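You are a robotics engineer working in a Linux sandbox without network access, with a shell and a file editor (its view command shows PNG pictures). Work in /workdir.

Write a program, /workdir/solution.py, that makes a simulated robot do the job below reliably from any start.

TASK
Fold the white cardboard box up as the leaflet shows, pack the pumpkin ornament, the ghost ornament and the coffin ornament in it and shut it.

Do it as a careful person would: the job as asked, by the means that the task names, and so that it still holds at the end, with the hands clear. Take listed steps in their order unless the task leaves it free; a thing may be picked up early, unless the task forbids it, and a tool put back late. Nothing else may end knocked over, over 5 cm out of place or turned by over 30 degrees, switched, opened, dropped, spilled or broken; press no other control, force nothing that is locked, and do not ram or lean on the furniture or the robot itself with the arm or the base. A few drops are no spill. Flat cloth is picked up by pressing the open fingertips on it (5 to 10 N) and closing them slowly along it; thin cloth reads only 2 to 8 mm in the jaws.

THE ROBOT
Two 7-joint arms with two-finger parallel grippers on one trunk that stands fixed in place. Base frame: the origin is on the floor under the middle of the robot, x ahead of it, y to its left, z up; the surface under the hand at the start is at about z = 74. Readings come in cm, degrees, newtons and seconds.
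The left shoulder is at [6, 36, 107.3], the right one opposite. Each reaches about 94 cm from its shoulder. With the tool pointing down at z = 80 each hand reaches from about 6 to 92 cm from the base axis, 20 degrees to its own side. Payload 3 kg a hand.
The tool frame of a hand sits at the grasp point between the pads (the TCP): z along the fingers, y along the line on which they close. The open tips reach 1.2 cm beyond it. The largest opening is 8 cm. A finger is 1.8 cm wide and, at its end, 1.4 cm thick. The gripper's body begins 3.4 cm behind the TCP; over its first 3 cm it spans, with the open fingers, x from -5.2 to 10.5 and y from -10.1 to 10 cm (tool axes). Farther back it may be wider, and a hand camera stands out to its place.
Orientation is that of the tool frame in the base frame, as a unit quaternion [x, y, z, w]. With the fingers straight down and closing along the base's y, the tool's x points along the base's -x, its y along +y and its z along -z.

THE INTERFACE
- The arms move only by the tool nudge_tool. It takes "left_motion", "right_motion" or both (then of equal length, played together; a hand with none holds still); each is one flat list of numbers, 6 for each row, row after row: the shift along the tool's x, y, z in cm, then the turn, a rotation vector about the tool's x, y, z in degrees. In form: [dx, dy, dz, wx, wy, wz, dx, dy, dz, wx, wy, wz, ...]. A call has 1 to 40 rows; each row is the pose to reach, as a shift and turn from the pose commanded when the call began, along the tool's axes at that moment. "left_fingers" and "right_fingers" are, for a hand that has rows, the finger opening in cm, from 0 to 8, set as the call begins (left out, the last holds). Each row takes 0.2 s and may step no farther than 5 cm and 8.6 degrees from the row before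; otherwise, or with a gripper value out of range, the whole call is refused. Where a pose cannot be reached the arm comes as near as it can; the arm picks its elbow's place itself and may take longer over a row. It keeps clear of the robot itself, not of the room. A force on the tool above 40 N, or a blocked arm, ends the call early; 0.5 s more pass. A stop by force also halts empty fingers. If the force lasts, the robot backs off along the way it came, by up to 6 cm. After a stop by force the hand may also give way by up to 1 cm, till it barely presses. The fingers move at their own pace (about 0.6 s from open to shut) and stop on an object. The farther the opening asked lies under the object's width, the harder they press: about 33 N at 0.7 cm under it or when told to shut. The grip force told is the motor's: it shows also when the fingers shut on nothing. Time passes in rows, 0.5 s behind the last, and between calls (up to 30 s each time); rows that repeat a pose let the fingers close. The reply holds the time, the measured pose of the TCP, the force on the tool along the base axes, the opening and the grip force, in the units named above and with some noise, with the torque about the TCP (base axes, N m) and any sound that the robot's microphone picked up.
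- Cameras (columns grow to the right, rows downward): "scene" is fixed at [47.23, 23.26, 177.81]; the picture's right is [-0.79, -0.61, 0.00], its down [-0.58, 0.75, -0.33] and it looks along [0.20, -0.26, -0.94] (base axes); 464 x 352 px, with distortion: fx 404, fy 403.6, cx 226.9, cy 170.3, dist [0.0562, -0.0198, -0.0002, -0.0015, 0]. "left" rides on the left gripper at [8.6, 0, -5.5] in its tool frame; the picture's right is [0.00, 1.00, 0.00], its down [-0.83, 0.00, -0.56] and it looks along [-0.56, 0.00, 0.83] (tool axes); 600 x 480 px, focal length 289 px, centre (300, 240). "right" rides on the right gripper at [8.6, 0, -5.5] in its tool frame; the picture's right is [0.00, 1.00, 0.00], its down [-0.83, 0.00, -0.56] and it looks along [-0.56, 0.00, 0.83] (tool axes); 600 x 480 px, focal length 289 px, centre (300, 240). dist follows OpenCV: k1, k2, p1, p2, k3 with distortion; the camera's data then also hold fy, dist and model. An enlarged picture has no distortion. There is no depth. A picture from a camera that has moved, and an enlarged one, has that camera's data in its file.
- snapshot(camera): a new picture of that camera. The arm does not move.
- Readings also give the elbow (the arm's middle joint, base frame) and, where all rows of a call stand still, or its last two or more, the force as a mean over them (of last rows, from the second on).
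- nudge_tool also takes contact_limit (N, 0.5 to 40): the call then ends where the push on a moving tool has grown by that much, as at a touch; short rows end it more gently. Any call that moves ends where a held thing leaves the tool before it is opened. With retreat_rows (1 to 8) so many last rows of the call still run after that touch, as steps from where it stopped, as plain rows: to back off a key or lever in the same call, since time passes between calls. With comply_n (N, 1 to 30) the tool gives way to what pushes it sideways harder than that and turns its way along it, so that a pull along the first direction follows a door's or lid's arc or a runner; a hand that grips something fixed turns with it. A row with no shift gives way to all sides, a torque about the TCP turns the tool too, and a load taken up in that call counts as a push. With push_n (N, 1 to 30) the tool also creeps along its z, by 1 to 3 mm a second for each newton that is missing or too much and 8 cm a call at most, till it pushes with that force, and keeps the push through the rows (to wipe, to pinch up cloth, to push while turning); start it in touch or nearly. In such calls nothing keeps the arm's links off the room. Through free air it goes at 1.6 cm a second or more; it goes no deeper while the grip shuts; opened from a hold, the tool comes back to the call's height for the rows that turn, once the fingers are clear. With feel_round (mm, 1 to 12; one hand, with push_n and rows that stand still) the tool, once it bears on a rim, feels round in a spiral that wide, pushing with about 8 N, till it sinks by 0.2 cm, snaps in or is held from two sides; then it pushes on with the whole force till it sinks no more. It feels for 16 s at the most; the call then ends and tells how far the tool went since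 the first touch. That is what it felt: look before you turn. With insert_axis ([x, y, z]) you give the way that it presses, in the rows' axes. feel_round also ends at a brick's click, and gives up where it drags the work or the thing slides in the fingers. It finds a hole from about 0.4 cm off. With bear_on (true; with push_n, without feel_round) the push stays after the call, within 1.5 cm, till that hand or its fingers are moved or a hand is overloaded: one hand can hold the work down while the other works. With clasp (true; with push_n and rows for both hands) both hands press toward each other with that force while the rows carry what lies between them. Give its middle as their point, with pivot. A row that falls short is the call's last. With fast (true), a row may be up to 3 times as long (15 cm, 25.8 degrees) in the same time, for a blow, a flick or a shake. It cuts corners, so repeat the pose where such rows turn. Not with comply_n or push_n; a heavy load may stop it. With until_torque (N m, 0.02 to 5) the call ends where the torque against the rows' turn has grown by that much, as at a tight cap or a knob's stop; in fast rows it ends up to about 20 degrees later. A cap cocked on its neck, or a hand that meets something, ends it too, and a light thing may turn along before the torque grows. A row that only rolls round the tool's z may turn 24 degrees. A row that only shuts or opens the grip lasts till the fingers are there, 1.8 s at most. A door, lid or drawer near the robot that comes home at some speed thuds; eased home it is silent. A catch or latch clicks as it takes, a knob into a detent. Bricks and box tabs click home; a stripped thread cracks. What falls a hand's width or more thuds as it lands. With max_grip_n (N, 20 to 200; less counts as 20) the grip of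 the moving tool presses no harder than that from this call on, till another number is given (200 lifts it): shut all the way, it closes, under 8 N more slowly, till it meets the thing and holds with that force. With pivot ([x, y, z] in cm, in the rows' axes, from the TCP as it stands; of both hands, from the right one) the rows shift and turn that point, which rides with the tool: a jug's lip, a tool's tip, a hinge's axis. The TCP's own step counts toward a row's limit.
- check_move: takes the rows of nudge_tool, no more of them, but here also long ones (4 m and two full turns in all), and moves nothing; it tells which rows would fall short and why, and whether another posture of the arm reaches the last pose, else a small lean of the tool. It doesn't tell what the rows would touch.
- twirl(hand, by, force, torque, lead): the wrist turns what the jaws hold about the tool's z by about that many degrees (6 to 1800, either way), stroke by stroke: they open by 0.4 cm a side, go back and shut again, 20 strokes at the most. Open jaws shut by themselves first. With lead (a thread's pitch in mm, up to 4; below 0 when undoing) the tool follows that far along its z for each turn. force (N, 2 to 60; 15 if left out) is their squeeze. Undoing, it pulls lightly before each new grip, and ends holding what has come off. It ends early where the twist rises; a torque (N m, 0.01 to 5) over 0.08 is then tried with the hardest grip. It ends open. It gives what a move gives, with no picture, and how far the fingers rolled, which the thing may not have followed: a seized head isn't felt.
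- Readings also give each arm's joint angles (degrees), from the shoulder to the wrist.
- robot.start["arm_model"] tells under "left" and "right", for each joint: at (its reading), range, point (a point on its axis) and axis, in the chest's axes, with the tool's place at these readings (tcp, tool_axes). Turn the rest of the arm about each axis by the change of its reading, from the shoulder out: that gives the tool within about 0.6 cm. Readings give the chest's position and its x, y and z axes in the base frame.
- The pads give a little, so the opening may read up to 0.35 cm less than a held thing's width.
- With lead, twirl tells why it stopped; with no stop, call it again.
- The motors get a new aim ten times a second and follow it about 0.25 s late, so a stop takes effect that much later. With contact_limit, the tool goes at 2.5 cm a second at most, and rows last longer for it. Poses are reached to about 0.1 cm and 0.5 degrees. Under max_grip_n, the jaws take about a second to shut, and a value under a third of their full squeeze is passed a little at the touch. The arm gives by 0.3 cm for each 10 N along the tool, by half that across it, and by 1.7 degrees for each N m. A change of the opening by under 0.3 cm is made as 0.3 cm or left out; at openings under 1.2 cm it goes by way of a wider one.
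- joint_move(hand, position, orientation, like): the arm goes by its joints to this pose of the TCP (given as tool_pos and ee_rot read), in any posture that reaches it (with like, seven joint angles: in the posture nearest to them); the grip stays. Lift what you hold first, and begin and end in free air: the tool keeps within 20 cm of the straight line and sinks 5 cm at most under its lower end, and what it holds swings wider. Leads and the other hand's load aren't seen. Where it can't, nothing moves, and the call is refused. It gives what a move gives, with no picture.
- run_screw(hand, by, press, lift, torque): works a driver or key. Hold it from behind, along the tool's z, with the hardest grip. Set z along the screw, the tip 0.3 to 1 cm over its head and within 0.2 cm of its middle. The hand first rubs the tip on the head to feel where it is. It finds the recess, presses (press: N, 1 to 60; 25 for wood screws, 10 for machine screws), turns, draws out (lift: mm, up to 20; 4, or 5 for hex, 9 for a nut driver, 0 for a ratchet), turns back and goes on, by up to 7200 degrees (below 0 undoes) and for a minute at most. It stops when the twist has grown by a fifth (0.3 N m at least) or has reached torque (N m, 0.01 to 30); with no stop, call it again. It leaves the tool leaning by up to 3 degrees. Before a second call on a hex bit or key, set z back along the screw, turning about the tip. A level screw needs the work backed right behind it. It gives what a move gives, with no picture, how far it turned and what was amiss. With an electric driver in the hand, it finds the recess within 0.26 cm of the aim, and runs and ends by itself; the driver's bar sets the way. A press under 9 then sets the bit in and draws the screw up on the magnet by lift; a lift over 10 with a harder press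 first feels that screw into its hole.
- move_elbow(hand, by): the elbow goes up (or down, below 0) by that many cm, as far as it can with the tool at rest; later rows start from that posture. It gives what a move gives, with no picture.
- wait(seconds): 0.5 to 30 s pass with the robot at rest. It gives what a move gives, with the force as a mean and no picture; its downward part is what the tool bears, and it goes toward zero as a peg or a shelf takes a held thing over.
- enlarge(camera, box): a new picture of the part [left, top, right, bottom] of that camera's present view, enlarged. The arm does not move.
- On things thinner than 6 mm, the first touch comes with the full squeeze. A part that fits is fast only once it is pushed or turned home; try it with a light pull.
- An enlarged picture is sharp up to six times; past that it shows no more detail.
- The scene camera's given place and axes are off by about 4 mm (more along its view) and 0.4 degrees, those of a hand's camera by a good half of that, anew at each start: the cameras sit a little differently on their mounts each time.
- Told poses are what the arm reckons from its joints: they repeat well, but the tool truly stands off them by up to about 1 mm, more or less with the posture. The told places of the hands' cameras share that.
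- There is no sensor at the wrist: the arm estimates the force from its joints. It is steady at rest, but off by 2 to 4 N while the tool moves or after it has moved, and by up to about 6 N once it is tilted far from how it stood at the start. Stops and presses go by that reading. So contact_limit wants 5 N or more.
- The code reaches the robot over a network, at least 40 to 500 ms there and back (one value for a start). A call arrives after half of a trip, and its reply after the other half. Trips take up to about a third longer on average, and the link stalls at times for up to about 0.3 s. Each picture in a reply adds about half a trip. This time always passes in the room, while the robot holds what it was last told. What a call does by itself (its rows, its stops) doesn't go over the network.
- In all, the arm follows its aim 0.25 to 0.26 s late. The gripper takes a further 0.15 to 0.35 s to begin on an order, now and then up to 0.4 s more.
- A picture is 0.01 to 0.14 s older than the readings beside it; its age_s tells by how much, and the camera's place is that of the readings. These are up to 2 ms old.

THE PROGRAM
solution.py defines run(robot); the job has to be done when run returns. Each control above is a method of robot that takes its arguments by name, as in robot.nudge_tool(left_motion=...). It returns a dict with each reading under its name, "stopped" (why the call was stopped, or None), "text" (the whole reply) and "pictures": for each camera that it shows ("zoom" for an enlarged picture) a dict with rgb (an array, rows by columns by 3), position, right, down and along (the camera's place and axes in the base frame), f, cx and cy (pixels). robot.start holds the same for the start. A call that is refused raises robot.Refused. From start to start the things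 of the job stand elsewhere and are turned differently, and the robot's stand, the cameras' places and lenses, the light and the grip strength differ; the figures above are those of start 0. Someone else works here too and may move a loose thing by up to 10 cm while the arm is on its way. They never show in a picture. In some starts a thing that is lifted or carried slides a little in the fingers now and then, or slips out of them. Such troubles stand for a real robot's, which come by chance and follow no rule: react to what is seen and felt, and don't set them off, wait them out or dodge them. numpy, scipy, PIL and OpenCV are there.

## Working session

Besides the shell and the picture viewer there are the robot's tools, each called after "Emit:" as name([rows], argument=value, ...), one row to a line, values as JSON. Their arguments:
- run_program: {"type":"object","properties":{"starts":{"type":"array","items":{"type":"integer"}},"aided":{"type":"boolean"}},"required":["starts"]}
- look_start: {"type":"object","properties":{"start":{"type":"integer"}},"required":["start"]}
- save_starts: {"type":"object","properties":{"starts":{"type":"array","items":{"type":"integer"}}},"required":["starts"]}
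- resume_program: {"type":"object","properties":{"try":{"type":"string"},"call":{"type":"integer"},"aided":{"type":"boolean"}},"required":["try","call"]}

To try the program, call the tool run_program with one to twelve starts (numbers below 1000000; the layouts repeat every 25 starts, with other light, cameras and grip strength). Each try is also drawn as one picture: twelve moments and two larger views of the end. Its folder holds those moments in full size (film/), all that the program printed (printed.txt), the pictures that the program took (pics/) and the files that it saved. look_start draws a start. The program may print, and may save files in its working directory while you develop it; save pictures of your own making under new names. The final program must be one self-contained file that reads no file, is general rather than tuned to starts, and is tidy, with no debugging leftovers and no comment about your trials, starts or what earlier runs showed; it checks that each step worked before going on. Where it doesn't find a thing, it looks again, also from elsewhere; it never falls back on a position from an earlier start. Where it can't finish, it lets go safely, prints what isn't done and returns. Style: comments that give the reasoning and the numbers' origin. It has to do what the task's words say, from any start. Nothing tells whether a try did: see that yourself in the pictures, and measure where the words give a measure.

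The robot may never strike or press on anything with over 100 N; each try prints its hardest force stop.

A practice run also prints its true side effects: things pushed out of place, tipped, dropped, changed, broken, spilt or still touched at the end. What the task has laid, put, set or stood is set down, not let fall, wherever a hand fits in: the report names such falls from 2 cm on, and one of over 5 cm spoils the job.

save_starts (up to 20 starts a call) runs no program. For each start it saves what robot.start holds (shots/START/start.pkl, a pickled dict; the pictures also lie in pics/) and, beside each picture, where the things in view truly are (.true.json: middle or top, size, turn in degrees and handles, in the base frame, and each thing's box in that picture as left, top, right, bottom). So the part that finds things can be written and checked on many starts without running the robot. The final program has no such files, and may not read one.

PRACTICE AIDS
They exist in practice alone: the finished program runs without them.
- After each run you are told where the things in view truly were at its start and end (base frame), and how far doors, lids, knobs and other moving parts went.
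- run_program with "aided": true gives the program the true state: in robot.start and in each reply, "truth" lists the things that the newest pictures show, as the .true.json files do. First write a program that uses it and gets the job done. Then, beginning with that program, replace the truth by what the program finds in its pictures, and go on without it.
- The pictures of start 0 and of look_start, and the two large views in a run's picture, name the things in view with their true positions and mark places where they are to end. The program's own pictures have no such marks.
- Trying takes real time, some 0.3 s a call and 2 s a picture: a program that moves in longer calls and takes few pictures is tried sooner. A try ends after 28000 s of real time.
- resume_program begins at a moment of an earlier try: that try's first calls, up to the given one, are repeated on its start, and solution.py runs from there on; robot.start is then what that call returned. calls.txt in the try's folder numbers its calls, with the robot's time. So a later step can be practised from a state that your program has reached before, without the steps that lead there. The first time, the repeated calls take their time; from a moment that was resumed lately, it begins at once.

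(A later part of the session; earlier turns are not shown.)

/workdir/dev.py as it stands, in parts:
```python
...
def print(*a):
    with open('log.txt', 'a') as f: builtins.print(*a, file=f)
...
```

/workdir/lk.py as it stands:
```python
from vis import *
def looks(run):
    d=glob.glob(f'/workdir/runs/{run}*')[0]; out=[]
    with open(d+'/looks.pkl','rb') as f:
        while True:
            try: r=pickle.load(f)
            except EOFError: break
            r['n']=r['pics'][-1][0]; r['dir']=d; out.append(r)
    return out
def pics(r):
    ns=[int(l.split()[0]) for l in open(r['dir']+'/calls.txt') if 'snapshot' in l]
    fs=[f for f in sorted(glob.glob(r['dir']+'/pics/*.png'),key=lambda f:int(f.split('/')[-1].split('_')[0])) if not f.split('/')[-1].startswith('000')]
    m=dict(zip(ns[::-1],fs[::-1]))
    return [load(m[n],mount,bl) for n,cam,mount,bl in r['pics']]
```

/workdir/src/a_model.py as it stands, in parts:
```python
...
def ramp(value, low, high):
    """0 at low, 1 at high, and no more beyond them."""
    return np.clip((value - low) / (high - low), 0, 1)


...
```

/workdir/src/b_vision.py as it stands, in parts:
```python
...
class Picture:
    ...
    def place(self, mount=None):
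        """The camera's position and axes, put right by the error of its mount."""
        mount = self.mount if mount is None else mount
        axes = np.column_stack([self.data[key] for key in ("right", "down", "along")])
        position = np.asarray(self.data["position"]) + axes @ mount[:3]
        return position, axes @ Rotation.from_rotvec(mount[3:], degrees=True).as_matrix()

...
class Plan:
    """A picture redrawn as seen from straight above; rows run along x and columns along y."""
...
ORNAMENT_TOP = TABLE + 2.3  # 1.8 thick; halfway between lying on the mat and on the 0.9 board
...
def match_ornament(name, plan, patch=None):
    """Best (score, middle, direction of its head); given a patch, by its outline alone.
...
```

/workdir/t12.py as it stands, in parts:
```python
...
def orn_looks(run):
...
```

```bash
cd /workdir && sed -n 1,340p src/e_job.py
```

```text
# -------------------------------------------------------------------- the job

# A crease keeps about 0.62 of a bend that is held for some seconds, so a panel that is to stay
# upright has to be bent to 150 degrees or more. It then springs back to rest; under least it is redone.
Bend = namedtuple("Bend", "angle seconds rest least")
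SIDE_BEND = Bend(151, 7, 83, 72)  # the ears' roots meet the floor, so a side goes no further
EAR_BEND = Bend(160, 3, 90, 80)
WING_BEND = Bend(168, 5, 94, 85)
# The lid has no catch. Bent no further than this, the flap springs against the inner wall
# hard enough to hold the lid shut.
FLAP_BEND = Bend(112, 3, 62, 48)

WALL_X = 61      # of the base's middle: here the left arm reaches the far side's edge,
WING_X = 63.5    # and here the near wing's edge is still over the table
FRONT_ROOM = 22.5  # mat needed from the base's middle: to get under the inner wall,
FLAP_ROOM = 37     # to get under the flap,
LID_STATION = 33   # and how far out a hand must be to rise while the other holds the lid
# (u, v) of each ornament in the box and whether the fingers close along v there. The fingers are
# 2.5 cm thick at the walls' top, so the last one goes in crosswise.
SLOTS = {"ghost": (3.2, 2.3, True), "coffin": (-3.2, 2.3, True), "pumpkin": (-1.0, -3.0, False)}
GRIP_HEIGHT = 0.75  # fingertips above an ornament's underside, so that in the box the palm clears the walls


class Job(Lookout):
    def __init__(self, robot):
        super().__init__(robot)
        self.fallen = {}  # where an ornament has slipped from the fingers

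    # ---- holding and moving the box

    def hold_down(self, hand, v, lean):
        """Pin the card to the table; 28 N holds it against the 10 N it takes to lift an edge."""
        pose = resting(leaning(lean, self.outward(hand)), self.box.at(0, v, CARD))
        self.fly(hand, pose.up(1.2), fingers=0)
        self.press(hand, pose, 28)

    def palm_over(self, hand, distance, lean):
        """Hover with the palm across both side walls. Gives the pose in which it lies on them."""
        axes = leaning(lean, self.outward(hand), camera_on_top=False)
        pose = part_at(axes, [2, 0, PALM], self.box.origin + self.outward(hand) * distance + UP * HEIGHT)
        self.station(hand, axes, fingers=0)
        self.fly(hand, pose.up(1.5))
        return pose

    def shift_box(self, x, y):
        """Take the box by a wall and set it down at (x, y), with the lid straight to one side."""
        box = self.box
        swing = wrapped(90 - 90 * box.lid_side - box.yaw)
        if np.hypot(x - box.x, y - box.y) < 1.2 and abs(swing) < 3:
            return
        if box.locked:
            hand, grip = box.front, Pose(box.at(0, -7.83, 3.9), tool_axes(-UP, -box.u))
            self.station(hand, grip.axes)
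        else:  # by a side wall, abreast of the blank's middle
            place = box.at(-SIDE if self.angle(side_name(-1)) > SIDE_BEND.least else SIDE, 5, 3.7)
            hand, grip = "left", Pose(place, toward_shoulder("left", place, box.v))
        self.fly(hand, grip.up(3.5), fingers=4)
        self.move(hand, grip, step=1)
        self.work(hand, fingers=0, hold=4)

        # While the box turns, its ends are kept inside the free strip.
        stages = [box.moved(box.x + (x - box.x) * share, box.y + (y - box.y) * share, box.yaw + swing * share)
                  for share in np.linspace(0, 1, 9)]
        spans = [np.concatenate(list(stage.corners().values()))[:, 1] for stage in stages]
        bounds = np.r_[self.strip, spans[0], spans[-1]]
        way = []
        for stage, span in zip(stages, spans):
            aside = max(0, bounds.min() - span.min()) - max(0, span.max() - bounds.max())
            way.append(grip.turned(box.origin, UP, stage.yaw - box.yaw)
                       .shifted(stage.origin - box.origin + [0, aside, 0.25]))
        self.move(hand, *way, way[-1].up(-0.25), step=1.2, swing=4, hold=1)
        self.work(hand, fingers=3.5, hold=3)
        self.move(hand, self.aim[hand].up(5))
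        self.box = stages[-1]
        self.look(hand, out=9)

    def make_room(self, x, y, front_room, lid_room):
        """Shift the box as near to (x, y) as leaves that much of the free strip on each side of its middle."""
        right, left = (front_room, lid_room)[::self.box.lid_side]
        # Where the strip is too narrow, the left is the side to give: the mat ends before the shirts begin.
        y = max(min(y, self.strip[1] - left), self.strip[0] + right)
        for _ in range(2):  # a second time only if the wall slid in the fingers
            self.shift_box(x, y)

    # ---- bending a panel

    def lift_edge(self, hand, axes, crease, flat, length, lag=0.33, height=CLEAR):
        """Lift a flat panel, which no finger gets under, by the friction on its cut edge.

        crease is a point on the table under the crease and flat the way the panel lies from it.
        The backs of the shut fingers push on the edge with about 10 N and rise along its arc.
        Gives how much further in than expected the edge was felt.
        """
        lead = (tip_corners(axes) @ -flat).max() - resting(axes, np.zeros(3)).place @ flat

        def at(out, up):  # the leading finger's back that far out, the tips that far up
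            return resting(axes, crease + flat * (out + lead) + UP * up)

        # The edge is under 3 mm high, so the tips slide in on the table, which is found by touch.
        beside, on_top = at(length + 0.7, 0), at(length - 1.5 - lead, CARD)
        self.fly(hand, beside.up(1.2), fingers=0, height=height)
        try:
            level = self.feel(hand, beside.up(0.35), 0.9) - beside.place[2] - 0.08
        except Trouble:  # they are beyond the table's rim and have to pass just over it
            self.move(hand, beside.up(1.2), on_top.up(1), step=1)
            level = self.feel(hand, on_top.up(0.35), 0.9) - on_top.place[2] + 0.05
            self.move(hand, on_top.up(0.6), beside.up(1), step=1)
        self.move(hand, beside.up(level), step=0.2, hold=1)
        bite = 0.45
        for _ in range(4):
            self.move(hand, at(length - bite, level), step=0.22, hold=1)
            missing = lag - self.lag(hand) @ flat
            if missing < 0.05:
                break
            bite += min(0.45, 1.6 * missing)
        further = np.clip(bite - self.lag(hand) @ flat - 0.1, 0, 0.6)  # the box gives by 0.1 cm
        # Past 45 degrees the edge slides off the finger; the panel then stays at about 15.
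        self.move(hand, *(at((length - bite - min(0.15, angle / 100)) * cosd(angle),
                             level + (length - 0.3) * sind(angle)) for angle in steps(0, 45, 14 / length)), hold=1)
        self.move(hand, at(length + 2, length * sind(45)), step=0.6)
        return further

    def bend_inward(self, hand, name, axes, crease, flat, length, bend, height=CLEAR):
        """Lift a side or a wing, then get under it and bend it far past upright."""
        if self.angle(name) < 10:
            tilted = turn(np.cross(flat, UP), 3) @ axes  # so that the trailing finger can't catch on the table's rim
            crease = crease - flat * self.lift_edge(hand, tilted, crease, flat, length, height=height)
        radius = length - 1.1

        def at(out, up):  # the shut fingers' leading back that far out from the crease
            return resting(axes, crease + flat * (out + THICK) + UP * up)

        def pushing(angle):  # up to upright the panel's edge slides on the finger, then the tip on the panel
            if angle <= 90:
                return at(length * cosd(angle) + CARD / 2 * sind(angle), max(0.3, length * sind(angle) - 1.15))
            return at(radius * cosd(angle) + CARD / 2 * sind(angle), radius * sind(angle) + CARD / 2 * (1 - cosd(angle)))

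        if self.angle(name) >= 10:
            self.fly(hand, at(length + 2, 3), fingers=0, height=height)
        self.move(hand, at(length + 1, 0.3), pushing(10), step=1)
        self.move(hand, *map(pushing, steps(10, bend.angle, 5)), hold=2)
        self.wait(bend.seconds)
        self.move(hand, *map(pushing, steps(bend.angle, 70, 9)), at(length * cosd(70) + 0.5, length + 1), hold=1)
        self.box = self.box.folded({name: bend.rest})

    def expect(self, creases, least):
        low = [name for name in creases if self.angle(name) < least]
        if low:
            raise Trouble(f"the {' and the '.join(low)} did not stay bent")

    # ---- leaflet step 2: the sides

    def side_plan(self):
        """Which side to raise next, and which hand holds: the first way that both arms reach."""
        for su in (-1, 1):
            if self.angle(side_name(su)) >= SIDE_BEND.least:
                continue
            for holder, lifter in (HANDS[::-1], HANDS):
                toward = self.outward(holder)
                # Both poses are taken 2 cm too far out, to have some reach to spare.
                hold = resting(leaning(45, toward), self.box.origin + toward * 11.8 + [2, 0, 0])
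                lift = resting(leaning(30, -toward), self.box.at(su * 16, 0, 0) + toward * 6.5 + [2, 0, 0])
                if all(self.reaches(hand, [pose.at_least(CLEAR), pose])
                       for hand, pose in ((holder, hold), (lifter, lift))):
                    return su, holder, lifter
        raise Trouble("no side is in reach")

    def raise_side(self):
        su, holder, lifter = self.side_plan()
        end = 1 if holder == self.box.back else -1
        self.hold_down(holder, 11.8 * end, 45)
        self.look_down(lifter)
        # The push comes as near to the holding hand as the side's length allows, or the blank would turn.
        self.bend_inward(lifter, side_name(su), leaning(30, self.outward(lifter)),
                         self.box.at(su * SIDE, 6.5 * end, 0), self.box.u * su, WALL, SIDE_BEND)
        self.release(holder)
        self.look_down(lifter, side_name(su), u=7 * su - 7)  # so that the wall is not seen edge-on
        self.park(holder)
        self.park(lifter)
        self.expect([side_name(su)], SIDE_BEND.least)

    def raise_sides(self):
        """The first where the blank lies; it then serves as a handle to bring the other in reach."""
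        def standing():
            return sum(self.angle(side_name(su)) >= SIDE_BEND.least for su in (1, -1))

        if not standing():
            self.raise_side()
        self.make_room(WALL_X, max(self.box.y, 10), FRONT_ROOM, FLAP_END + 1)  # y for the left arm's sake
        if standing() < 2:
            self.park("left")
            self.raise_side()

    # ---- leaflet step 3: the ears

    def fold_ear(self, hand, su, sv):
        box = self.box
        axes = leaning(30, box.v * sv)
        corners = tip_corners(axes)
        middle = corners.mean(0) * [1, 1, 0] + UP * corners[:, 2].min()

        def pushing(angle, up=2.6):  # 4.2 cm out on the ear, at half its height
            along = box.v * sv * cosd(angle) - box.u * su * sind(angle)
            outside = box.u * su * cosd(angle) + box.v * sv * sind(angle)
            gap = CARD / 2 + ((corners - middle) @ -outside).max()
            return Pose(box.at(su * 7.95, sv * EAR, up) + along * 4.2 + outside * gap - middle, axes)

        self.fly(hand, pushing(-15, 7), fingers=0, height=TABLE + 10)
        self.move(hand, pushing(-15), step=1.5)
        self.move(hand, *map(pushing, steps(-15, EAR_BEND.angle, 8)), hold=1)
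        self.wait(EAR_BEND.seconds)
        self.move(hand, *map(pushing, steps(EAR_BEND.angle, 70, 14)), pushing(70, 7), hold=1)
        self.box = box.folded({ear_name(su, sv): EAR_BEND.rest})

    def fold_ears(self, sv):
        """Both ears at one end, while the other hand's palm keeps the sides from tipping."""
        worker, holder = (self.box.back, self.box.front)[::sv]
        ears = [ear_name(su, sv) for su in (1, -1)]
        self.press(holder, self.palm_over(holder, 5.5, 25), 20)
        self.look(worker)
        for su in (1, -1):
            if self.angle(ear_name(su, sv)) < EAR_BEND.least:
                self.fold_ear(worker, su, sv)
        self.release(holder)
        self.station(holder)
        self.look(worker, *ears, out=23)  # so that they are not seen edge-on
        self.expect(ears, EAR_BEND.least)

    # ---- leaflet steps 4 to 6: the front wall

    def jaws(self, inward, up, tilt, opening):
        """Fingers that close along v and point tilt degrees into the box.

        The inner finger's tip is inward from the front wall's crease and up from the table.
        """
        box = self.box
        axes = tool_axes(box.v * sind(tilt) - UP * cosd(tilt), -box.u)
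        closing = box.v * cosd(tilt) + UP * sind(tilt)
        return Pose(box.at(0, inward - END, up) - closing * opening / 2 - axes[:, 2] * TIP, axes)

    def square_sides(self):
        """Draw the sides upright by the front ears and hold them so, or the front wall would wedge."""
        box = self.box
        palm = self.palm_over(box.back, 6.5, 30)
        if self.angle("inner wall") > 30:  # bent over once already, it covers the ears
            return self.press(box.back, palm, 24)
        on_ears = Pose(box.at(0, -EAR, 4.45 + TIP), leaning(0, -box.v, camera_on_top=False))
        self.station(box.front, on_ears.axes, fingers=8)
        self.fly(box.front, on_ears.up(1.1))
        self.move(box.front, on_ears.up(0.2), step=0.2, hold=1)
        self.work(box.front, on_ears, fingers=6.2, hold=5)
        self.press(box.back, palm, 24)
        self.move(box.front, on_ears.up(3), step=1)
        self.box = box.folded({side_name(1): 90, side_name(-1): 90})

    def raise_front_wall(self):
        """Stand the wall up and start the bend at its top; it falls back to about 50 degrees."""
        box, hand, further = self.box, self.box.front, 0
        if box.corners()["inner wall"][:, 2].max() < TABLE + 0.9:
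            axes = self.jaws(0, 0, -6, 0).axes
            self.station(hand, axes)
            further = self.lift_edge(hand, axes, box.at(0, -END - WALL, 0), -box.v, INNER_END - END - WALL, lag=0.3)

        def tip(inward, up, lean=25):
            return part_at(leaning(lean, -box.v), [HALF_WIDE, 0, TIP], box.at(0, inward + further - END, up))

        self.move(hand, tip(-12, 7, 0).shifted(-box.v * 2), fingers=0)
        self.move(hand, tip(-11.3, 4, 0), tip(-11.3, 1, 0), step=1.5)
        self.move(hand, tip(-11.2, 0.25, 0), step=0.3)
        # Under the free edge, then on an arc of 6.4 cm round the wall's crease, just above its top.
        self.move(hand, tip(-10.05, 0.3, 3), tip(-9.75, 1.1, 12), tip(-9.15, 2.3, 22), tip(-8, 3.4), tip(-6.3, 4.3),
                  tip(-4.6, 4.8), tip(-3.2, 5.7), tip(-1.6, 6.35), tip(0, 6.5), tip(0.7, 6.5),
                  step=0.5, swing=4, hold=1)
        self.wait(3)
        self.move(hand, tip(1.2, 7.6), tip(2.6, 7.3), tip(3.6, 6.2), step=0.5, hold=6)
        self.move(hand, tip(1, 8), tip(-3, 9), tip(-7, 10), step=1.2, hold=1)
        self.box = box.folded(FRONT_SHAPES["raised"])
        # The other palm pins the box and hides most of it, so only the angle is taken from this picture.
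        if scan_crease(self.box, self.view(hand), "front wall").angles["front wall"] < 35:
            raise Trouble("the front wall did not stay up")

    def roll_front_wall(self):
        """The outer finger stands the wall up while the inner one folds the inner wall down over the ears."""
        box, hand = self.box, self.box.front

        def at(*place):  # 5 cm off the middle, so the fingers take in an ear and one of the tabs
            return self.jaws(*place).shifted(box.u * -5)

        self.move(hand, at(-7.5, 9, 5, 4.6), at(-6.5, 7.4, 5, 4.6), fingers=4.6)
        self.move(hand, at(-2.3, 7.4, 15, 4.6), at(-0.2, 6.9, 30, 4.6), at(1.6, 6.6, 36, 4.6), at(3.6, 6.4, 36, 4.6),
                  step=0.5, swing=3, hold=1)
        self.move(hand, at(3.1, 6.2, 36, 4.6), at(3.3, 5.52, 32, 4.6), step=0.5, swing=3, hold=1)
        for place in ((3.26, 4.4, 26, 4.2), (3, 3.6, 20, 3.6), (2.63, 3, 15, 3), (2.8, 1.3, 3, 3), (1.9, 1.25, 0, 2.1)):
            self.work(hand, at(*place), fingers=place[3], step=0.35, swing=3, hold=2)
        self.release(box.back)  # the sides must be free to give for the last of the fold

    def seat_tabs(self):
        """With the fingers astride the double wall: squeeze its tabs over their slots and press them in."""
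        box, hand = self.box, self.box.front

        def astride(up):
            return self.jaws(1.7, up, 0, 2.1).shifted(box.u * -5)

        self.work(hand, astride(1.25), step=0.4)
        for _ in range(3):
            # The tabs scrape over the floor. Told to shut, the fingers stop at that drag with little
            # force, so they are asked in step by step till the wall has its finished 0.9 cm.
            for _ in range(5):
                width = self.opening(hand)
                self.work(hand, fingers=width - 0.7 if width > 1.9 else 0, hold=4)
                if self.opening(hand) < 1.15:
                    break
            # Eased just enough to slide, they keep the tabs there while the palm comes down on the top.
            self.work(hand, fingers=0.97, hold=3)
            self.press(hand, astride(0.8), 28, touching=True)
            self.work(hand, astride(1.25), step=0.3)
            if self.clicks >= 2:
                break
        self.work(hand, fingers=8, hold=4)  # a wall that is not locked would cling to narrower fingers
        self.move(box.back, self.aim[box.back].shifted(self.aim[box.back].axes[:, 2] * -8))
        self.move(hand, astride(7), step=1.2)
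        self.station(box.back, out=LID_STATION)
        self.box = box.folded(TRAY if self.clicks else FRONT_SHAPES["rolled"])
        self.look(hand, "front wall", out=11)
        if not self.box.locked:
            raise Trouble("the front wall sprang open")
        # The flat palm leaves the top 10 degrees short of level; a fingertip over each tab does the rest.
        top = resting(leaning(0, -box.v), self.box.at(0, -7.7, HEIGHT + 0.25), 7)
        self.fly(hand, top.up(1.2), fingers=7)
        self.press(hand, top, 30)
        self.release(hand)

    def lock_front_wall(self):
        """Each of the two tabs clicks as it goes home."""
        box = self.box
        if box.locked:
            above = self.jaws(2.1, 7, 0, 3).shifted(box.u * -5)
            self.station(box.front, above.axes, fingers=3)
            self.fly(box.front, above)
        else:
```

```bash
cd /workdir && sed -n 340,670p src/e_job.py
```

```text
        else:
            self.square_sides()
            self.look(box.front)
            if self.angle("front wall") < 30:
                self.raise_front_wall()
        try:
            if not box.locked:
                self.roll_front_wall()
            self.seat_tabs()
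        except Trouble:
            self.work(box.front, fingers=8, hold=4)
            raise
        if self.clicks < 2:
            raise Trouble("the inner wall's tabs did not click home")

    # ---- leaflet step 8: the flap and the wings

    def fold_flap(self):
        box, hand = self.box, self.box.back
        crease = box.at(-4.2, END + WALL + LID, 0)  # off the middle, to pass the other hand's camera
        length = FLAP_END - END - WALL - LID

        def tip(out, up, lean):
            return part_at(leaning(lean, box.v), [HALF_WIDE, 0, TIP], crease + box.v * out + UP * up)

        def pushing(angle):
            return against(leaning(42, box.v), crease + UP * CARD / 2, box.v, angle, 3.1)

        if self.angle("flap") < 10:
            axes = tool_axes(box.v * sind(6) - UP * cosd(6), -box.u)
            self.station(hand, axes, out=LID_STATION)
            crease -= box.v * self.lift_edge(hand, axes, crease, box.v, length)
            self.move(hand, self.aim[hand].up(2).shifted(box.v * 2), step=1.5)
        self.move(hand, tip(7, 4, 0), tip(5, 1, 0), fingers=0, step=1.5)
        self.move(hand, tip(4.8, 0.25, 0), step=0.3)
        self.move(hand, tip(3.9, 0.35, 3), tip(3.4, 1.3, 15), tip(2.3, 2.3, 30), step=0.4, swing=4)
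        self.move(hand, *map(pushing, steps(50, FLAP_BEND.angle, 5)), swing=4, hold=2)
        self.wait(FLAP_BEND.seconds)
        self.move(hand, *map(pushing, steps(FLAP_BEND.angle, 50, 9)), pushing(50).up(4).shifted(box.v), hold=1)
        self.box = box.folded({"flap": FLAP_BEND.rest})

    def fold_wing(self, su):
        # The hands are too close here for this one to rise, so it comes and goes low, by the flap.
        box, hand = self.box, self.box.back
        axes = leaning(32, box.v)  # which also keeps the two wrists apart
        gate = Pose(box.at(su * 11, 31, 6.5), axes)
        self.move(hand, gate)
        self.raise_elbow(hand)
        self.move(hand, Pose(box.at(su * 12, 23, 6.5), axes))
        self.bend_inward(hand, wing_name(su), axes, box.at(su * WING, 23, 0), box.u * su, WING_WIDTH, WING_BEND,
                         height=gate.place[2])
        self.move(hand, self.aim[hand].at_least(gate.place[2]), gate)

    def fold_lid_panels(self):
        """These are bent while the lid still lies on the table, which alone can back their creases."""
        # The arms have most room with the lid before the robot's middle.
        self.make_room(WING_X, -20 * self.box.lid_side, END + 5, FLAP_ROOM)
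        back, front = self.box.back, self.box.front
        self.station(back, out=LID_STATION)
        self.station(front, leaning(38, -self.box.v))
        self.hold_down(front, 17.5, 38)
        self.look(back, out=LID_STATION)
        wings = [wing_name(su) for su in (1, -1)]
        for su in (1, -1):
            if self.angle(wing_name(su)) < WING_BEND.least:
                self.fold_wing(su)
        self.look(back, *wings, out=LID_STATION)
        self.expect(wings, WING_BEND.least)  # now, since a bent flap would be in the leaning hand's way
        if self.angle("flap") < FLAP_BEND.least:
            self.fold_flap()
        self.look(back, "flap", out=LID_STATION)
        self.release(front)
        self.station(front)
        self.expect(["flap"], FLAP_BEND.least)

    # ---- packing

    def bring_in_reach(self):
        """Upright, the right hand reaches 80 cm from its shoulder, and the slots lie up to 3.5 cm off the middle."""
        shoulder = SHOULDER["right"]
        if np.linalg.norm((self.box.origin - shoulder)[:2]) > 76.5:
            # The bent flap ends at v = 30.2, and a finger beside an ornament stands 2 cm over the board's edge.
            y = self.strip[0] + (33 if self.box.lid_side < 0 else FRONT_ROOM)
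            x = shoulder[0] + np.sqrt(75.5 ** 2 - (y - shoulder[1]) ** 2)
            self.shift_box(np.clip(x, WALL_X - 2, WING_X), y)
        self.station("left", leaning(33, self.outward("left")), out=LID_STATION)

    def take(self, name, middle, head):
        """Grip the ornament across its width. Gives the pose at which it rests on what it lay on."""
        ornament = ORNAMENTS[name]
        axes = toward_shoulder("right", middle, head)
        low = part_at(axes, [0, 0, TIP], (middle + head * ornament.grip) * [1, 1, 0] + UP * TABLE)
        self.move("right", low.up(5), fingers=ornament.width + 1.4)
        self.move("right", low.up(2.4), step=1)
        grip = low.up(self.feel("right", low.up(1.25), 1.7) - low.place[2] + GRIP_HEIGHT)
        self.move("right", grip, step=0.5)
        self.work("right", fingers=0, hold=6, max_grip_n=25)
        if abs(self.opening("right") - ornament.width) > 0.8:
            raise Trouble(f"the fingers did not get the {name}")
        return grip

    def set_down(self, name, pose):
        """By touch, since it may have slid in the fingers and a fallen one may lie underneath."""
        self.move("right", pose.up(2.6), step=1)
        self.feel("right", pose.up(2.3 if self.fallen else 0.6), 2.9 if self.fallen else 1.2)
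        self.move("right", Pose(self.pose("right").place, pose.axes), step=0.3)
        self.move("right", fingers=ORNAMENTS[name].width + 0.7, hold=4, max_grip_n=200)
        self.move("right", pose.up(6), step=1.2)

    def lay_flat(self, name):
        """Gives middle and head of an ornament that has fallen on its face or, till tipped over, on its edge."""
        near = self.fallen[name]
        for _ in range(3):
            patch, plan = self.find_fallen(name, near)
            if patch.width > 3.1 or self.box.holds(patch.middle):  # flat they are 3.8 wide or more, on edge 1.8
                return match_ornament(name, plan, patch)[1:]
            # The fingertips pass just over anything that lies flat, and push it back the way it came.
            way = patch.across * np.sign(patch.across @ (near - patch.middle))
            start = part_at(toward_shoulder("right", patch.middle, np.cross(way, UP)), [0, 0, TIP],
                            (patch.middle - way * 4) * [1, 1, 0] + UP * (TABLE + 2.9))
            self.fly("right", start.up(3), fingers=0)
            self.move("right", start, start.shifted(way * 4.5), step=0.5, hold=3)
        raise Trouble(f"the {name} will not lie flat")

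    def carry(self, name, middle, head):
        """From where it lies to its slot. Gives the place and the line along which it was laid."""
        grip = self.take(name, middle, head)
        u, v, along_v = SLOTS[name]
        height = TABLE + HEIGHT + 0.8 + GRIP_HEIGHT + TIP  # no higher than the walls need
        try:
            self.look("left", out=14)
            self.station("left", out=LID_STATION)
            slot = self.box.at(u, v, CARD + GRIP_HEIGHT)
            axes = toward_shoulder("right", slot, self.box.u if along_v else self.box.v)
            end = part_at(axes, [(middle - grip.place) @ grip.axes[:, 0], 0, TIP], slot)
            self.move("right", grip.at_least(height), step=1.2)
            self.move("right", end.at_least(height), step=2.5, swing=6)
        except Dropped:
            raise
        except Trouble:  # it is put back, not dropped, before the next attempt
            self.move("right", grip.at_least(height), step=2.5)
            self.set_down(name, grip)
            raise
        self.set_down(name, end)
        return slot + UP, axes[:, 0]

    def pack(self, name):
        self.bring_in_reach()
        face_up = self.find_ornament(name)
        if not face_up and name not in self.fallen:
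            raise Trouble(f"the {name} is nowhere to be seen")
        middle, head = face_up or self.lay_flat(name)
        if self.box.holds(middle):
            return
        try:
            place, line = self.carry(name, middle, head)
        except Dropped:
            self.fallen[name] = self.pose("right").place * [1, 1, 0] + UP * ORNAMENT_TOP
            raise
        # One that is face down can't be told from the card so well; it was felt down to the floor, though.
        found = self.inspect(name, place, line) if face_up else (place,)
        if not found or not self.box.holds(found[0]):
            raise Trouble(f"the {name} does not lie in the box")

    # ---- leaflet steps 7 and 9: the back wall and the lid

    def raise_lid(self):
        """By the near wing, far enough that it stays 20 degrees up and a finger gets under it."""
        box, hand = self.box, self.box.back
        grip = Pose(box.at(-WING, 21.5, 3.9), leaning(46, box.v))  # palm clear of the wing and of the flap

        def swung(angle):
            return grip.turned(box.at(0, END, CARD / 2), np.cross(box.v, UP), angle)

        self.fly(hand, grip.up(5), fingers=2.4)
        self.move(hand, grip, step=1)
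        self.work(hand, fingers=0, hold=4)
        self.move(hand, *map(swung, steps(0, 66, 4)), hold=10)
        self.move(hand, *map(swung, steps(66, 31, 6)), hold=1)
        self.work(hand, fingers=2.4, hold=3)
        self.move(hand, self.aim[hand].up(6))
        self.box = box.folded(BACK_SHAPES["raised"])
        self.look(hand, "back wall", out=LID_STATION)
        self.expect(["back wall"], 15)

    def swing_lid_over(self):
        """Push the back wall upright and the lid past it, ending with a press on the crease between them."""
        box, hand = self.box, self.box.back

        def pushing(wall, lid, radius, lean):
            crease = box.at(0, END + WALL * cosd(wall), CARD / 2 + WALL * sind(wall))
            return against(leaning(lean, box.v, camera_on_top=False), crease, box.v, wall + lid, radius)

        # Angles of the back wall and the lid, the finger's place on the lid and its lean. The wall's
        # crease is the weaker, so it is upright before the wings come down between the sides.
        keys = np.array([(18, 0, 13.6, 42), (45, 3, 13.6, 42), (79, 9, 13, 42), (90, 20, 12, 40),
                         (90, 40, 6, 35), (90, 50, 3, 30), (90, 58, 1.5, 28)])
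        if self.angle("lid") > 30:  # once bent, it would give first and bring the wings down on the back ears
            keys = np.array([(self.angle("back wall") - 8, self.angle("lid"), 1.5, 45), (90, 50, 1.5, 35), keys[-1]])
        start = pushing(*keys[0])
        self.station(hand, start.axes, fingers=0, out=LID_STATION)
        self.move(hand, start.shifted(box.v * 5), start, step=1.5)
        for a, b in zip(keys, keys[1:]):
            size = max(abs((b - a)[:2].sum()) / 4, abs(b[2] - a[2]) / 0.8)
            self.move(hand, *(pushing(*a + (b - a) * share) for share in steps(0, 1, 1 / size)))
        crease = part_at(leaning(28, box.v, camera_on_top=False), [0.55, 0, TIP], box.at(0, 8.22, 5.17))
        self.press(hand, crease, 20, touching=True)
        self.box = box.folded(BACK_SHAPES["swung"])

    def tuck_flap(self):
        """One finger brings the lid down while the other bends the flap in to pass the wall's top."""
        box, hand = self.box, self.box.front

        def ray(angle):
            return np.array([cosd(angle), sind(angle)])

        def cupping(lid):  # the upper finger 2 cm before the flap's crease, the lower 2 cm down the flap
            hinge, flap = np.array([2 * END + 0.3, HEIGHT]), lid + 106
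            upper = hinge + (LID - 2) * ray(lid) + CARD / 2 * ray(lid - 90)
            span = upper - (hinge + LID * ray(lid) + 2 * ray(flap) + CARD / 2 * ray(flap - 90))
            return *upper, np.degrees(np.arctan2(span[1], span[0])), np.linalg.norm(span)

        start = self.jaws(*cupping(153))
        away = start.up(4).shifted(box.v * -9)
        self.move(hand, self.aim[hand].up(1).shifted(box.v * -6), Pose(away.place, self.aim[hand].axes))
        self.move(hand, away, start.shifted(start.axes[:, 2] * -3), fingers=cupping(153)[3])
        self.move(hand, start, step=0.4, hold=1)
        for first in (153, 160, 160, 160):
            self.move(hand, *(self.jaws(*cupping(lid)) for lid in range(first, 168)), hold=1)
            if self.lag(hand)[2] < 0.3:
                break
            # The flap has landed on the wall's top, so the box stands a little further off.
            self.move(hand, self.jaws(*cupping(160)), step=0.4)
            self.box = box.moved(*self.box.at(0, 0.3, 0)[:2], box.yaw)
        else:
            raise Trouble("the flap does not pass the front wall")
        inward, up, tilt, _ = cupping(167)
        self.work(hand, self.jaws(inward, up, tilt - 8, 5.5), fingers=5.5, step=0.5, hold=2)

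    def press_lid_home(self):
        hand = self.box.front
        self.move(hand, self.jaws(3.3, 5.6, 15, 5.5), step=0.3, swing=2, hold=1)
        self.move(hand, self.jaws(3.3, HEIGHT - 0.2, 15, 5.5), step=0.2, hold=10)

    def lid_angle(self):
        """180 when the lid lies level on the box."""
        return self.angle("back wall") + self.angle("lid")

    def shut(self):
        back, front = self.box.back, self.box.front
        self.station(back, out=LID_STATION)
        if self.lid_angle() < 150:
            # Leaning this far, the front hand holds the box and stays out of the lid's way.
            on_wall = resting(leaning(55, -self.box.v), self.box.at(0, -EAR, HEIGHT + 0.05), 5)
            self.station(front, on_wall.axes, fingers=5)
            self.fly(front, on_wall.up(1.2))
            self.press(front, on_wall, 16)
            if self.angle("back wall") < 18:
                self.look(back, out=LID_STATION)
                self.raise_lid()
            self.swing_lid_over()
            self.release(front)
            self.tuck_flap()
        else:  # the flap is in already and only the last push is lacking
            above = self.jaws(3.3, 10, 15, 5.5)
            self.station(front, above.axes, fingers=5.5)
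            self.fly(front, above)
        self.press_lid_home()
        for hand in (back, front):
            self.release(hand)
            self.station(hand)
        self.wait(5)  # a lid that isn't held by its flap opens within this time
        self.box = self.box.folded(BACK_SHAPES["shut"])
        self.look(back, *BACK_SHAPES["shut"], out=12)  # from here a raised lid would stand out against the mat
        if self.lid_angle() < 175:
            raise Trouble("the lid did not stay shut")

    # ---- when something goes wrong

    def let_go(self):
        """Open a little, back away along the fingers, and then each hand to its own side."""
        for stage in ("open", "back", "aside"):
            for hand, side in zip(HANDS, (1, -1)):
                here = self.pose(hand)
                try:
                    if stage == "open":
                        self.move(hand, here, fingers=min(8, self.opening(hand) + 1), step=0.5, hold=3,
                                  max_grip_n=200)
                    elif here.place[2] < CLEAR:
                        shift = here.axes[:, 2] * -4 if stage == "back" else np.array([0, 8 * side, 6])
                        self.move(hand, here.shifted(shift), step=1)
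                except Trouble:
                    pass  # a hand that is stopped here still gets its next stage


def run(robot):
    job = Job(robot)
    # What is to be done, the step that does it, and the creases that it may leave at any angle.
    plan = [
        ("find the blank", lambda: job.strip or job.find_box(), ()),
        ("raise the sides", job.raise_sides, [side_name(su) for su in (1, -1)]),
        ("fold the back ears", lambda: job.fold_ears(1), [ear_name(su, 1) for su in (1, -1)]),
        ("fold the front ears", lambda: job.fold_ears(-1), [ear_name(su, -1) for su in (1, -1)]),
        ("lock the front wall", job.lock_front_wall, ["front wall", "wall top", "inner wall"]),
        ("fold the flap and the wings", job.fold_lid_panels, ["flap", wing_name(1), wing_name(-1)]),
        *((f"pack the {name}", lambda name=name: job.pack(name), ()) for name in SLOTS),
        ("shut the lid", job.shut, ["back wall", "lid", "flap"]),
        ("take the hands away", lambda: [job.park(hand) for hand in HANDS], ()),
    ]
    for number, (what, step, creases) in enumerate(plan):
        for attempt in range(4):
            try:
                if attempt:
                    job.find_box(creases)
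                step()
                break
            except (Trouble, robot.Refused) as trouble:
                print(f"Trying to {what}: {trouble}")
                job.let_go()
        else:
            print("Not done:", "; ".join(entry[0] for entry in plan[number:]))
            return
    print("The box is folded, packed and shut.")
```

```bash
cd /workdir && cat t13.py t28.py; cat dev.py; cat build.py
```

```text
from t12 import *
for run in sorted(glob.glob('runs/05[25]*')):
    o=[]; r=looks(run[5:])[0]; P=pics(r); x,y,yaw,A=r['true']; box=Box(x,y,yaw)
    tint=card_tint(box,[p for p in P if p.camera=='right']); st=card_tint(box,P[-1:]); b=box
    pl=Plan(P[-1],(54,76),(-10,30),TABLE,2,st).rgb.reshape(-1,3); q=pl[:,1]/pl[:,0]
    for n,name,s,c,yaw_,p in orn_looks(run[5:]):
        near=np.linalg.norm(p.place()[0]-c)<20; ctr=c if near else np.array([68,-25,0]); span,sc=(8,10) if near else (22,6)
        sc_,m,h=match_ornament(name,Plan(p,*[(k-span,k+span) for k in ctr[:2]],ORNAMENT_TOP,sc,tint))
        e=np.linalg.norm((m-c)[:2]); a=(np.degrees(np.arctan2(h[1],h[0]))-90-yaw_+90)%180-90
        if sc_>.25 and len(o)<12: o.append(f'{name[0]}{"N" if near else "f"}{sc_:.2f}'+(f'!{e:.1f}' if e>.5 else '')+(f'@{a:.0f}' if abs(a)>6 and e<2 else ''))
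    print(run[9:],tint[::2],st[::2],f'{np.median(q[q>1.1]):.2f}',*o)
# state for resuming a final-build run: replay its calibration, then test the patch finder
from t12 import *
d='runs/062_start200'
fs=[f for f in sorted(glob.glob(d+'/pics/*.png'),key=lambda f:int(f.split('/')[-1].split('_')[0])) if not f.split('/')[-1].startswith('000')]
P=[load(f) for f in fs[1:7]]; b=Box(75,21.7,157)
for reach in (1.5,.9): b,s=fit_box(b,P,calibrate=True,reach=reach)
mounts={p.camera:p.mount for p in P}; tint=card_tint(b,P[3:]); print(s,mounts,tint)
box=Box(59.4,17.2,180,{**TRAY,'flap':62,'far wing':94,'near wing':94})
st=dict(key="pack['coffin']",n=447,t=927.6,aim={h:[(SHOULDER[h]*[1,1.15,1]+[32,0,100]).tolist(),upright(0).tolist()] for h in HANDS},box=[box.x,box.y,box.yaw,box.angles],mounts={k:v.tolist() for k,v in mounts.items()},strip=[-15.8,42.5],clicks=2,tint=tint.tolist(),fallen={'coffin':[72,-11,76.3]})
open(d+'/state.jsonl','w').write(json.dumps(st)+'\n')
for n in (522,525,529,532,535,538):
    p=load(f'{d}/pics/{n}_right.png',mounts['right']); pl=Plan(p,(50,94),(-33,11),ORNAMENT_TOP,6,tint)
    print(n,*[(k,q and (q.middle[:2].round(1).tolist(),round(q.width,1))) for k in ORNAMENTS for q in [find_patch(k,pl,box,np.array([72,-11,76.3]))]])


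# ======================= development tail =======================
import builtins, json, pickle, time, traceback
np.set_printoptions(precision=2, suppress=True, linewidth=200)
def print(*a):
    with open('log.txt', 'a') as f: builtins.print(*a, file=f)
TRACE = [0]; NAMES = set(Job.__dict__) | set(Lookout.__dict__)
class Spy:
    def __init__(s, robot): s.r = robot; s.start = robot.start; s.Refused = robot.Refused; s.n = N0; s.t = robot.start['t']; s.T = {}; s.note(robot.start)
    def note(s, r):
        s.t = r.get('t', s.t); t = r.get('truth') or []
        if isinstance(t, dict): t = t.get('things', [])
        s.now = {x['name'].replace('white cardboard box ', '').replace('white cardboard box', 'box'): x for x in t}; s.T.update(s.now)
    def __getattr__(s, k):
        def call(**kw):
            r = getattr(s.r, k)(**kw); s.n += 1; s.note(r)
            if 'left_joint angles' in r and k in ('nudge_tool', 'move_elbow'):
                with open('q.jsonl', 'a') as o: o.write(json.dumps([s.n, [f.name for f in traceback.extract_stack() if f.name in NAMES][:3], *(np.array(r[h + x]).tolist() for x in ('_joint angles', '_force', '_tool_pos') for h in HANDS)]) + '\n')
            for l in r['text'].split('\n'):
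                if l.startswith('heard') or 'out of reach' in l or (k == 'check_move' and 'every row' not in r['text']): print(f'  [{s.n}] {l[:170]}')
            if TRACE[0] and k == 'nudge_tool':
                c = changes(JOB, .7); h = [h for h in HANDS if h + '_motion' in kw][0]
                if c or h + '_fingers' in kw: print(f'    [{s.n}]', c, f'{h[0]} w{r[h + "_grip_width"]} g{r[h + "_grasp_force"]:.0f} z{r[h + "_tool_pos"][2] - 74:.2f} F{r[h + "_force"][1]:.0f},{r[h + "_force"][2]:.0f}')
            if r.get('stopped'): print(f'  [{s.n}] STOP', r['stopped'][:150])
            return r
        return call
def short(n): return ''.join(w[0] for w in n.split()).upper() if ' ' in n else n
def true_angles(job, T):
    far, near = ('right', 'left') if job.box.lid_side > 0 else ('left', 'right'); out = {}
    for n in PANELS:
        k = n.replace('far', far).replace('near', near).replace('wing', 'lid wing').replace('flap', 'lid flap')
        if k in T and 'now' in T[k]: out[n] = T[k]['now']
    return out
def nm(n): return {'far wing': 'fw', 'near wing': 'nw'}.get(n, short(n))
LAST = {}
def changes(job, lim=1.9):
    if not job.box: return ''
    out = []; b = job.robot.T.get('box')
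    if b:
        d = np.round([b['centre'][0] - job.box.x, b['centre'][1] - job.box.y], 1)
        if np.abs(d).max() > .15 and (lim > 1 or np.abs(d - LAST.get('off', 0)).max() > .11): LAST['off'] = d; out.append(f'off{d}')
    for n, a in true_angles(job, job.robot.now).items():
        if abs(a - LAST.get(n, 0)) > lim: LAST[n] = a; out.append(f'{nm(n)}={a:.0f}')
    return ' '.join(out)
_fit, _init, _pic, _match = locate, Job.__init__, Job.picture, match_ornament
FIT = {}
def locate(*a, **k):
    r = _fit(*a, **k); FIT['share'] = r[1]; FIT['box'] = r[0]; return r
def match_ornament(name, plan, *a):
    r = _match(name, plan, *a); t = JOB.robot.T.get(name + ' ornament')
    print(f'  [{JOB.robot.n}] {name} s{r[0]:.2f} {r[1][:2]} {np.degrees(np.arctan2(r[2][1], r[2][0])) - 90:.0f}', *([t['centre'], t['yaw'], t['tilt']] if t else [])); return r
_patch = find_patch
def find_patch(name, *a):
    p = _patch(name, *a); t = JOB.robot.T.get(name + ' ornament')
    print(f'  [{JOB.robot.n}] patch', p and f'{p.middle[:2]} {p.across[:2]} w{p.width:.1f}', *([t['centre'], t['yaw'], t['tilt']] if t else [])); return p
def init(s, robot):
    global JOB; JOB = s; _init(s, robot)
    if STATE:
        s.aim = {h: Pose(np.array(p), np.array(R)) for h, (p, R) in STATE['aim'].items()}; s.box = Box(*STATE['box'])
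        s.mounts = {k: np.array(v) for k, v in STATE['mounts'].items()}; s.strip = tuple(STATE['strip']); s.clicks = STATE.get('clicks', 0); s.tint = np.array(STATE.get('tint', [1.08, 1, .92])); s.fallen = {k: np.array(v) for k, v in STATE.get('fallen', {}).items()}
    if MID:
        s.aim = {h: s.pose(h) for h in HANDS}
        if BOX: s.box = s.box.moved(*map(float, BOX.split(',')))
def picture(s, cam):
    p = _pic(s, cam); p.n = s.robot.n; return p
Job.__init__, Job.picture = init, picture
_measure = Job.measure
def measure(s, pictures, creases=(), **k):
    prior = s.box; t0 = time.process_time(); mounts = [p.mount for p in pictures]; FIT.clear()
    try: _measure(s, pictures, creases, **k); err = None
    except Trouble as e: err = e
    b = s.robot.T.get('box'); A = true_angles(s, s.robot.T); got = FIT['box']
    with open('looks.pkl', 'ab') as f: pickle.dump(dict(pics=[(p.n, p.camera, p.mount, p.blockers) for p in pictures], prior=(prior.x, prior.y, prior.yaw, prior.angles), creases=list(creases), true=b and (*b['centre'][:2], b['yaw'], A)), f)
    o = f'  [{s.robot.n}] look {pictures[0].camera[0]} s{FIT["share"]:.2f} ({got.x:.1f},{got.y:.1f},{got.yaw:.0f})'
    if b: o += f' e{np.array([got.x - b["centre"][0], got.y - b["centre"][1], wrapped(got.yaw - b["yaw"])])}'
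    o += ''.join(f' {nm(n)}={a:.0f}' + (f'/{A[n]:.0f}' if n in A else '') for n, a in got.angles.items() if n in creases or abs(a - A.get(n, a)) > 4)
    print(o + (f' {time.process_time() - t0:.0f}s' if time.process_time() - t0 > 4 else ''))
    if HELP and b:
        bad = err or np.hypot(got.x - b['centre'][0], got.y - b['centre'][1]) > .3 or any(abs(a - A.get(n, a)) > 8 for n, a in got.angles.items())
        if bad: print('   ^ truth used'); s.box = Box(*b['centre'][:2], b['yaw'], {n: A.get(n, a) for n, a in got.angles.items()}); return
    if err: raise err
Job.measure = measure
SKIP = [STATE['key']] if STATE else []
def top(name):
    f = getattr(Job, name)
    def g(s, *a):
        key = f'{name}{list(a)}'
        if SKIP:
            if key != SKIP[0]: return
            SKIP.pop()
        if UNTIL and key.startswith(UNTIL): raise SystemExit
        with open('state.jsonl', 'a') as o: o.write(json.dumps(dict(key=key, n=s.robot.n, t=s.robot.t, aim={h: [p.tolist(), R.tolist()] for h, (p, R) in s.aim.items()}, box=[s.box.x, s.box.y, s.box.yaw, s.box.angles], mounts={k: v.tolist() for k, v in s.mounts.items()}, strip=list(s.strip), clicks=s.clicks, tint=s.tint.tolist(), fallen={k: v.tolist() for k, v in s.fallen.items()}), default=float) + '\n')
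        print(f'== [{s.robot.n}] {key} t{s.robot.t:.0f}' + (f' strip{np.array(s.strip)}' if name == 'raise_sides' else '')); return f(s, *a)
    setattr(Job, name, g)
for n in 'raise_sides fold_ears lock_front_wall fold_lid_panels pack shut'.split(): top(n)
def sub(name):
    f = getattr(Job, name)
    def g(s, *a, **k):
        TRACE[0] += name in TRACED
        try: r = f(s, *a, **k)
        finally: TRACE[0] -= name in TRACED
        h = a[0] if a and isinstance(a[0], str) and a[0] in HANDS else None
        o = f' lag{s.lag(h)} F{s.reading[h + "_force"][2]:.0f}' if name == 'press' else f' z{r:.2f}' if name == 'feel' else f' w{s.opening("right")}' if name == 'take' else ''
        c = changes(s)
        if VERBOSE or c: print(f'  [{s.robot.n}] {name}{o} {c}')
        return r
    setattr(Job, name, g)
for n in 'press feel lift_edge bend_inward fold_ear square_sides raise_front_wall roll_front_wall seat_tabs fold_flap take set_down raise_lid swing_lid_over tuck_flap press_lid_home'.split():
    if hasattr(Job, n): sub(n)
def once(name):
    f = getattr(Job, name); left = [1]
    def g(s, *a, **k):
        if left: return left.pop()
        return f(s, *a, **k)
    setattr(Job, name, g)
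for n in MID.split(',') if MID else (): once(n)
_let = Job.let_go; FAILS = [0]
def let_go(s):
    print('   at', ' < '.join(f'{f.name}' for f in traceback.extract_tb(__import__('sys').exc_info()[2])[::-1] if f.name not in ('g', 'run', '<lambda>', 'call')), changes(s), {h[0]: s.pose(h).place for h in HANDS})
    FAILS[0] += 1
    if FAILS[0] > MAXFAIL: raise SystemExit
    _let(s)
Job.let_go = let_go
_run = run
def run(robot):
    spy = Spy(robot)
    try: _run(spy)
    except SystemExit: print('dev stop')
    except Exception: print(traceback.format_exc()[-900:])
    T = spy.T; o = ''
    if 'box' in T:
        A = true_angles(JOB, T); b = Box(*T['box']['centre'][:2], T['box']['yaw'])
        o = f' box({b.x:.0f},{b.y:.0f},{b.yaw:.0f}) ' + ' '.join(f'{nm(n)}={A.get(n, -1):.0f}' for n in ('front wall', 'back wall', 'lid', 'flap', 'far wing', 'near wing'))
    print(f'end [{spy.n}] t{spy.t:.0f}' + o)
"""build.py final | build.py [try key] [HELP=1] [UNTIL=key] [MAXFAIL=n] [VERBOSE=0]"""
import sys,glob,json
src=''.join(open(f).read() for f in sorted(glob.glob('/workdir/src/*.py')))
args=[a for a in sys.argv[1:] if '=' not in a]; opt=dict(HELP=0,UNTIL=None,MAXFAIL=3,VERBOSE=1,TRACED='',STATE=None,N0=0,MID='',BOX='')
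for a in sys.argv[1:]:
    if '=' in a: k,v=a.split('=',1); opt[k]=int(v) if v.isdigit() else v
if args==['final']: open('/workdir/solution.py','w').write(src); sys.exit()
if args:
    d=glob.glob(f'/workdir/runs/{args[0]}*')[0]; S=[json.loads(l) for l in open(d+'/state.jsonl')]
    S=[s for s in S if s['key'].startswith(args[1]) or str(s['n'])==args[1]][0]; opt['STATE']=S; opt['N0']=opt['N0'] or S['n']
    print('resume',d.split('/')[-1],'call',S['n'],S['key'],'t',S['t'],[l.strip() for l in open(d+'/calls.txt') if l.split()[0]==str(S['n'])])
open('/workdir/solution.py','w').write(src+'\n'+''.join(f'{k} = {v!r}\n' for k,v in opt.items())+open('/workdir/dev.py').read())
```

```bash
cd /workdir && python3 build.py final && timeout 500 python3 t13.py > /tmp/t13_before.txt 2>&1; tail -5 /tmp/t13_before.txt; cat t12.py | head -30; cat ed.py
```

```text
start128 [1.14 0.87] [1.09 0.91] 1.39
start130 [1.11 0.88] [1.1  0.89] 1.40
start138 [1.07 0.93] [1.1 0.9] 1.45
start145 [1.05 0.92] [1.09 0.9 ] 1.44
start147 [1.1  0.89] [1.1  0.88] 1.43
from lk import *
import re,sys
exec(open('/workdir/src/c_motion.py').read()+open('/workdir/src/d_look.py').read())
def orn_looks(run):
    d=glob.glob(f'/workdir/runs/{run}*')[0]; out=[]
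    L=looks(run); mount=[m for r in L for n,cam,m,bl in r['pics'] if cam=='right'][-1]
    for l in open(d+'/log.txt'):
        m=re.search(r'\[(\d+)\] (ghost|coffin|pumpkin) s(-?\d\.\d+) \[(.*?)\] (-?\d+)(?: \[(.*?)\] (\S+) (\S+))?',l)
        if m and m[6]:
            p=pics(dict(dir=d,pics=[(int(m[1]),'right',mount,())]))[0]
            out.append((int(m[1]),m[2],float(m[3]),np.array(m[6].split(','),float),float(m[7]),p))
    return out
if __name__=='__main__':
  ims=[]
  for run in ('052_start100','052_start101','052_start116','052_start118'):
    row=[]
    for n,name,s,c,yaw,p in orn_looks(run):
        if not p.shows(c[None])[0] or name=='coffin': continue
        pl=Plan(p,(c[0]-5,c[0]+5),(c[1]-5,c[1]+5),ORNAMENT_TOP,15); r,g,b=pl.rgb[70:80,70:80].reshape(-1,3).mean(0) if name!='pumpkin' else np.percentile(pl.rgb[55:95,55:95].reshape(-1,3),60,axis=0)
        mat=Plan(p,(52,90),(-40,40),TABLE,2); mm=np.median(mat.rgb[mat.mat()],axis=0)
        if name=='pumpkin': print(run[4:],n,name,s,np.array([r,g,b]),f'g/r {g/r:.2f} b/g {b/g:.2f}',mm)
        row.append(np.uint8(pl.rgb))
    ims+=(row[:3]+row[3:][-5:]+[np.zeros((150,150,3),np.uint8)]*8)[:8]
  sheet(ims,8)
class Ed:
    def __init__(s,f): s.f='/workdir/src/'+f; s.s=open(s.f).read()
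    def __call__(s,a,b):
        assert s.s.count(a)==1,(a,s.s.count(a)); s.s=s.s.replace(a,b); open(s.f,'w').write(s.s)
A,V,M,L,J=[lambda a,b,f=f: Ed(f)(a,b) for f in ('a_model.py','b_vision.py','c_motion.py','d_look.py','e_job.py')]
```

```bash
cd /workdir && ls runs | sed 's/_.*//' | uniq -c | tail -14; cat > t29.py <<'EOF'
from t12 import *
def like2(name, plan):
    red, green, blue = cv2.split(plan.rgb + 1)
    if name!='ghost': return old(name,plan)
    like, light = ramp(blue / red, 0.7, 0.82) * ramp(green / red, 1.3, 1.18)*ramp(green/red,0.72,0.82), blue
    brightest = ndimage.maximum_filter(light * (like > 0.5), int(1.5 * plan.scale)) + 1
    return np.float32(like * ramp(light / brightest, 0.6, 0.85) * plan.seen)
import lk
G=match_ornament.__globals__; old=G['likeness']
for run in sorted(glob.glob('runs/05[2579]*')+glob.glob('runs/06[01]*')):
    try:
        S=[json.loads(l) for l in open(run+'/state.jsonl')][-1]; tint=np.array(S.get('tint',[1.08,1,.92])); ls=orn_looks(run[5:])
    except Exception as e: continue
    o=[]
    for n,name,s,c,yaw_,p in ls:
        if name!='ghost' or s<.4: continue
        near=np.linalg.norm(p.place()[0]-c)<20; ctr=c if near else np.array([68,-25,0]); span,sc=(8,10) if near else (22,6)
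        pl=Plan(p,*[(k-span,k+span) for k in ctr[:2]],ORNAMENT_TOP,sc,tint)
        G['likeness']=old; a=match_ornament(name,pl)[0]; G['likeness']=like2; b=match_ornament(name,pl)[0]
        o.append(f'{a:.2f}' + (f'>{b:.2f}' if abs(a-b)>.01 else ''))
    if o: print(run[5:],*o)
EOF
timeout 550 python3 t29.py
```

```text
      1 049
      3 050
      1 051
     10 052
      1 053
      1 054
     12 055
      1 056
     12 057
     12 058
      1 059
      1 060
      1 061
     12 062
052_start100 0.90 0.86 0.75
052_start101 0.89 0.89 0.60
052_start103 0.88 0.86
052_start116 0.90 0.84 0.88 0.88 0.72
052_start118 0.91 0.79 0.74
055_start104 0.88 0.87 0.71
055_start106 0.89 0.89 0.74
055_start108 0.87 0.86 0.70
055_start109 0.89 0.84 0.71
055_start127 0.88 0.90 0.65
057_start111 0.90 0.87 0.73
057_start114 0.90 0.84 0.71
057_start115 0.87 0.79 0.70
057_start117 0.87 0.89 0.72
057_start119 0.88 0.89 0.77
057_start121 0.90 0.90 0.78
057_start123 0.86 0.90 0.65
057_start124 0.90 0.88 0.76
057_start172 0.87 0.87 0.74
```

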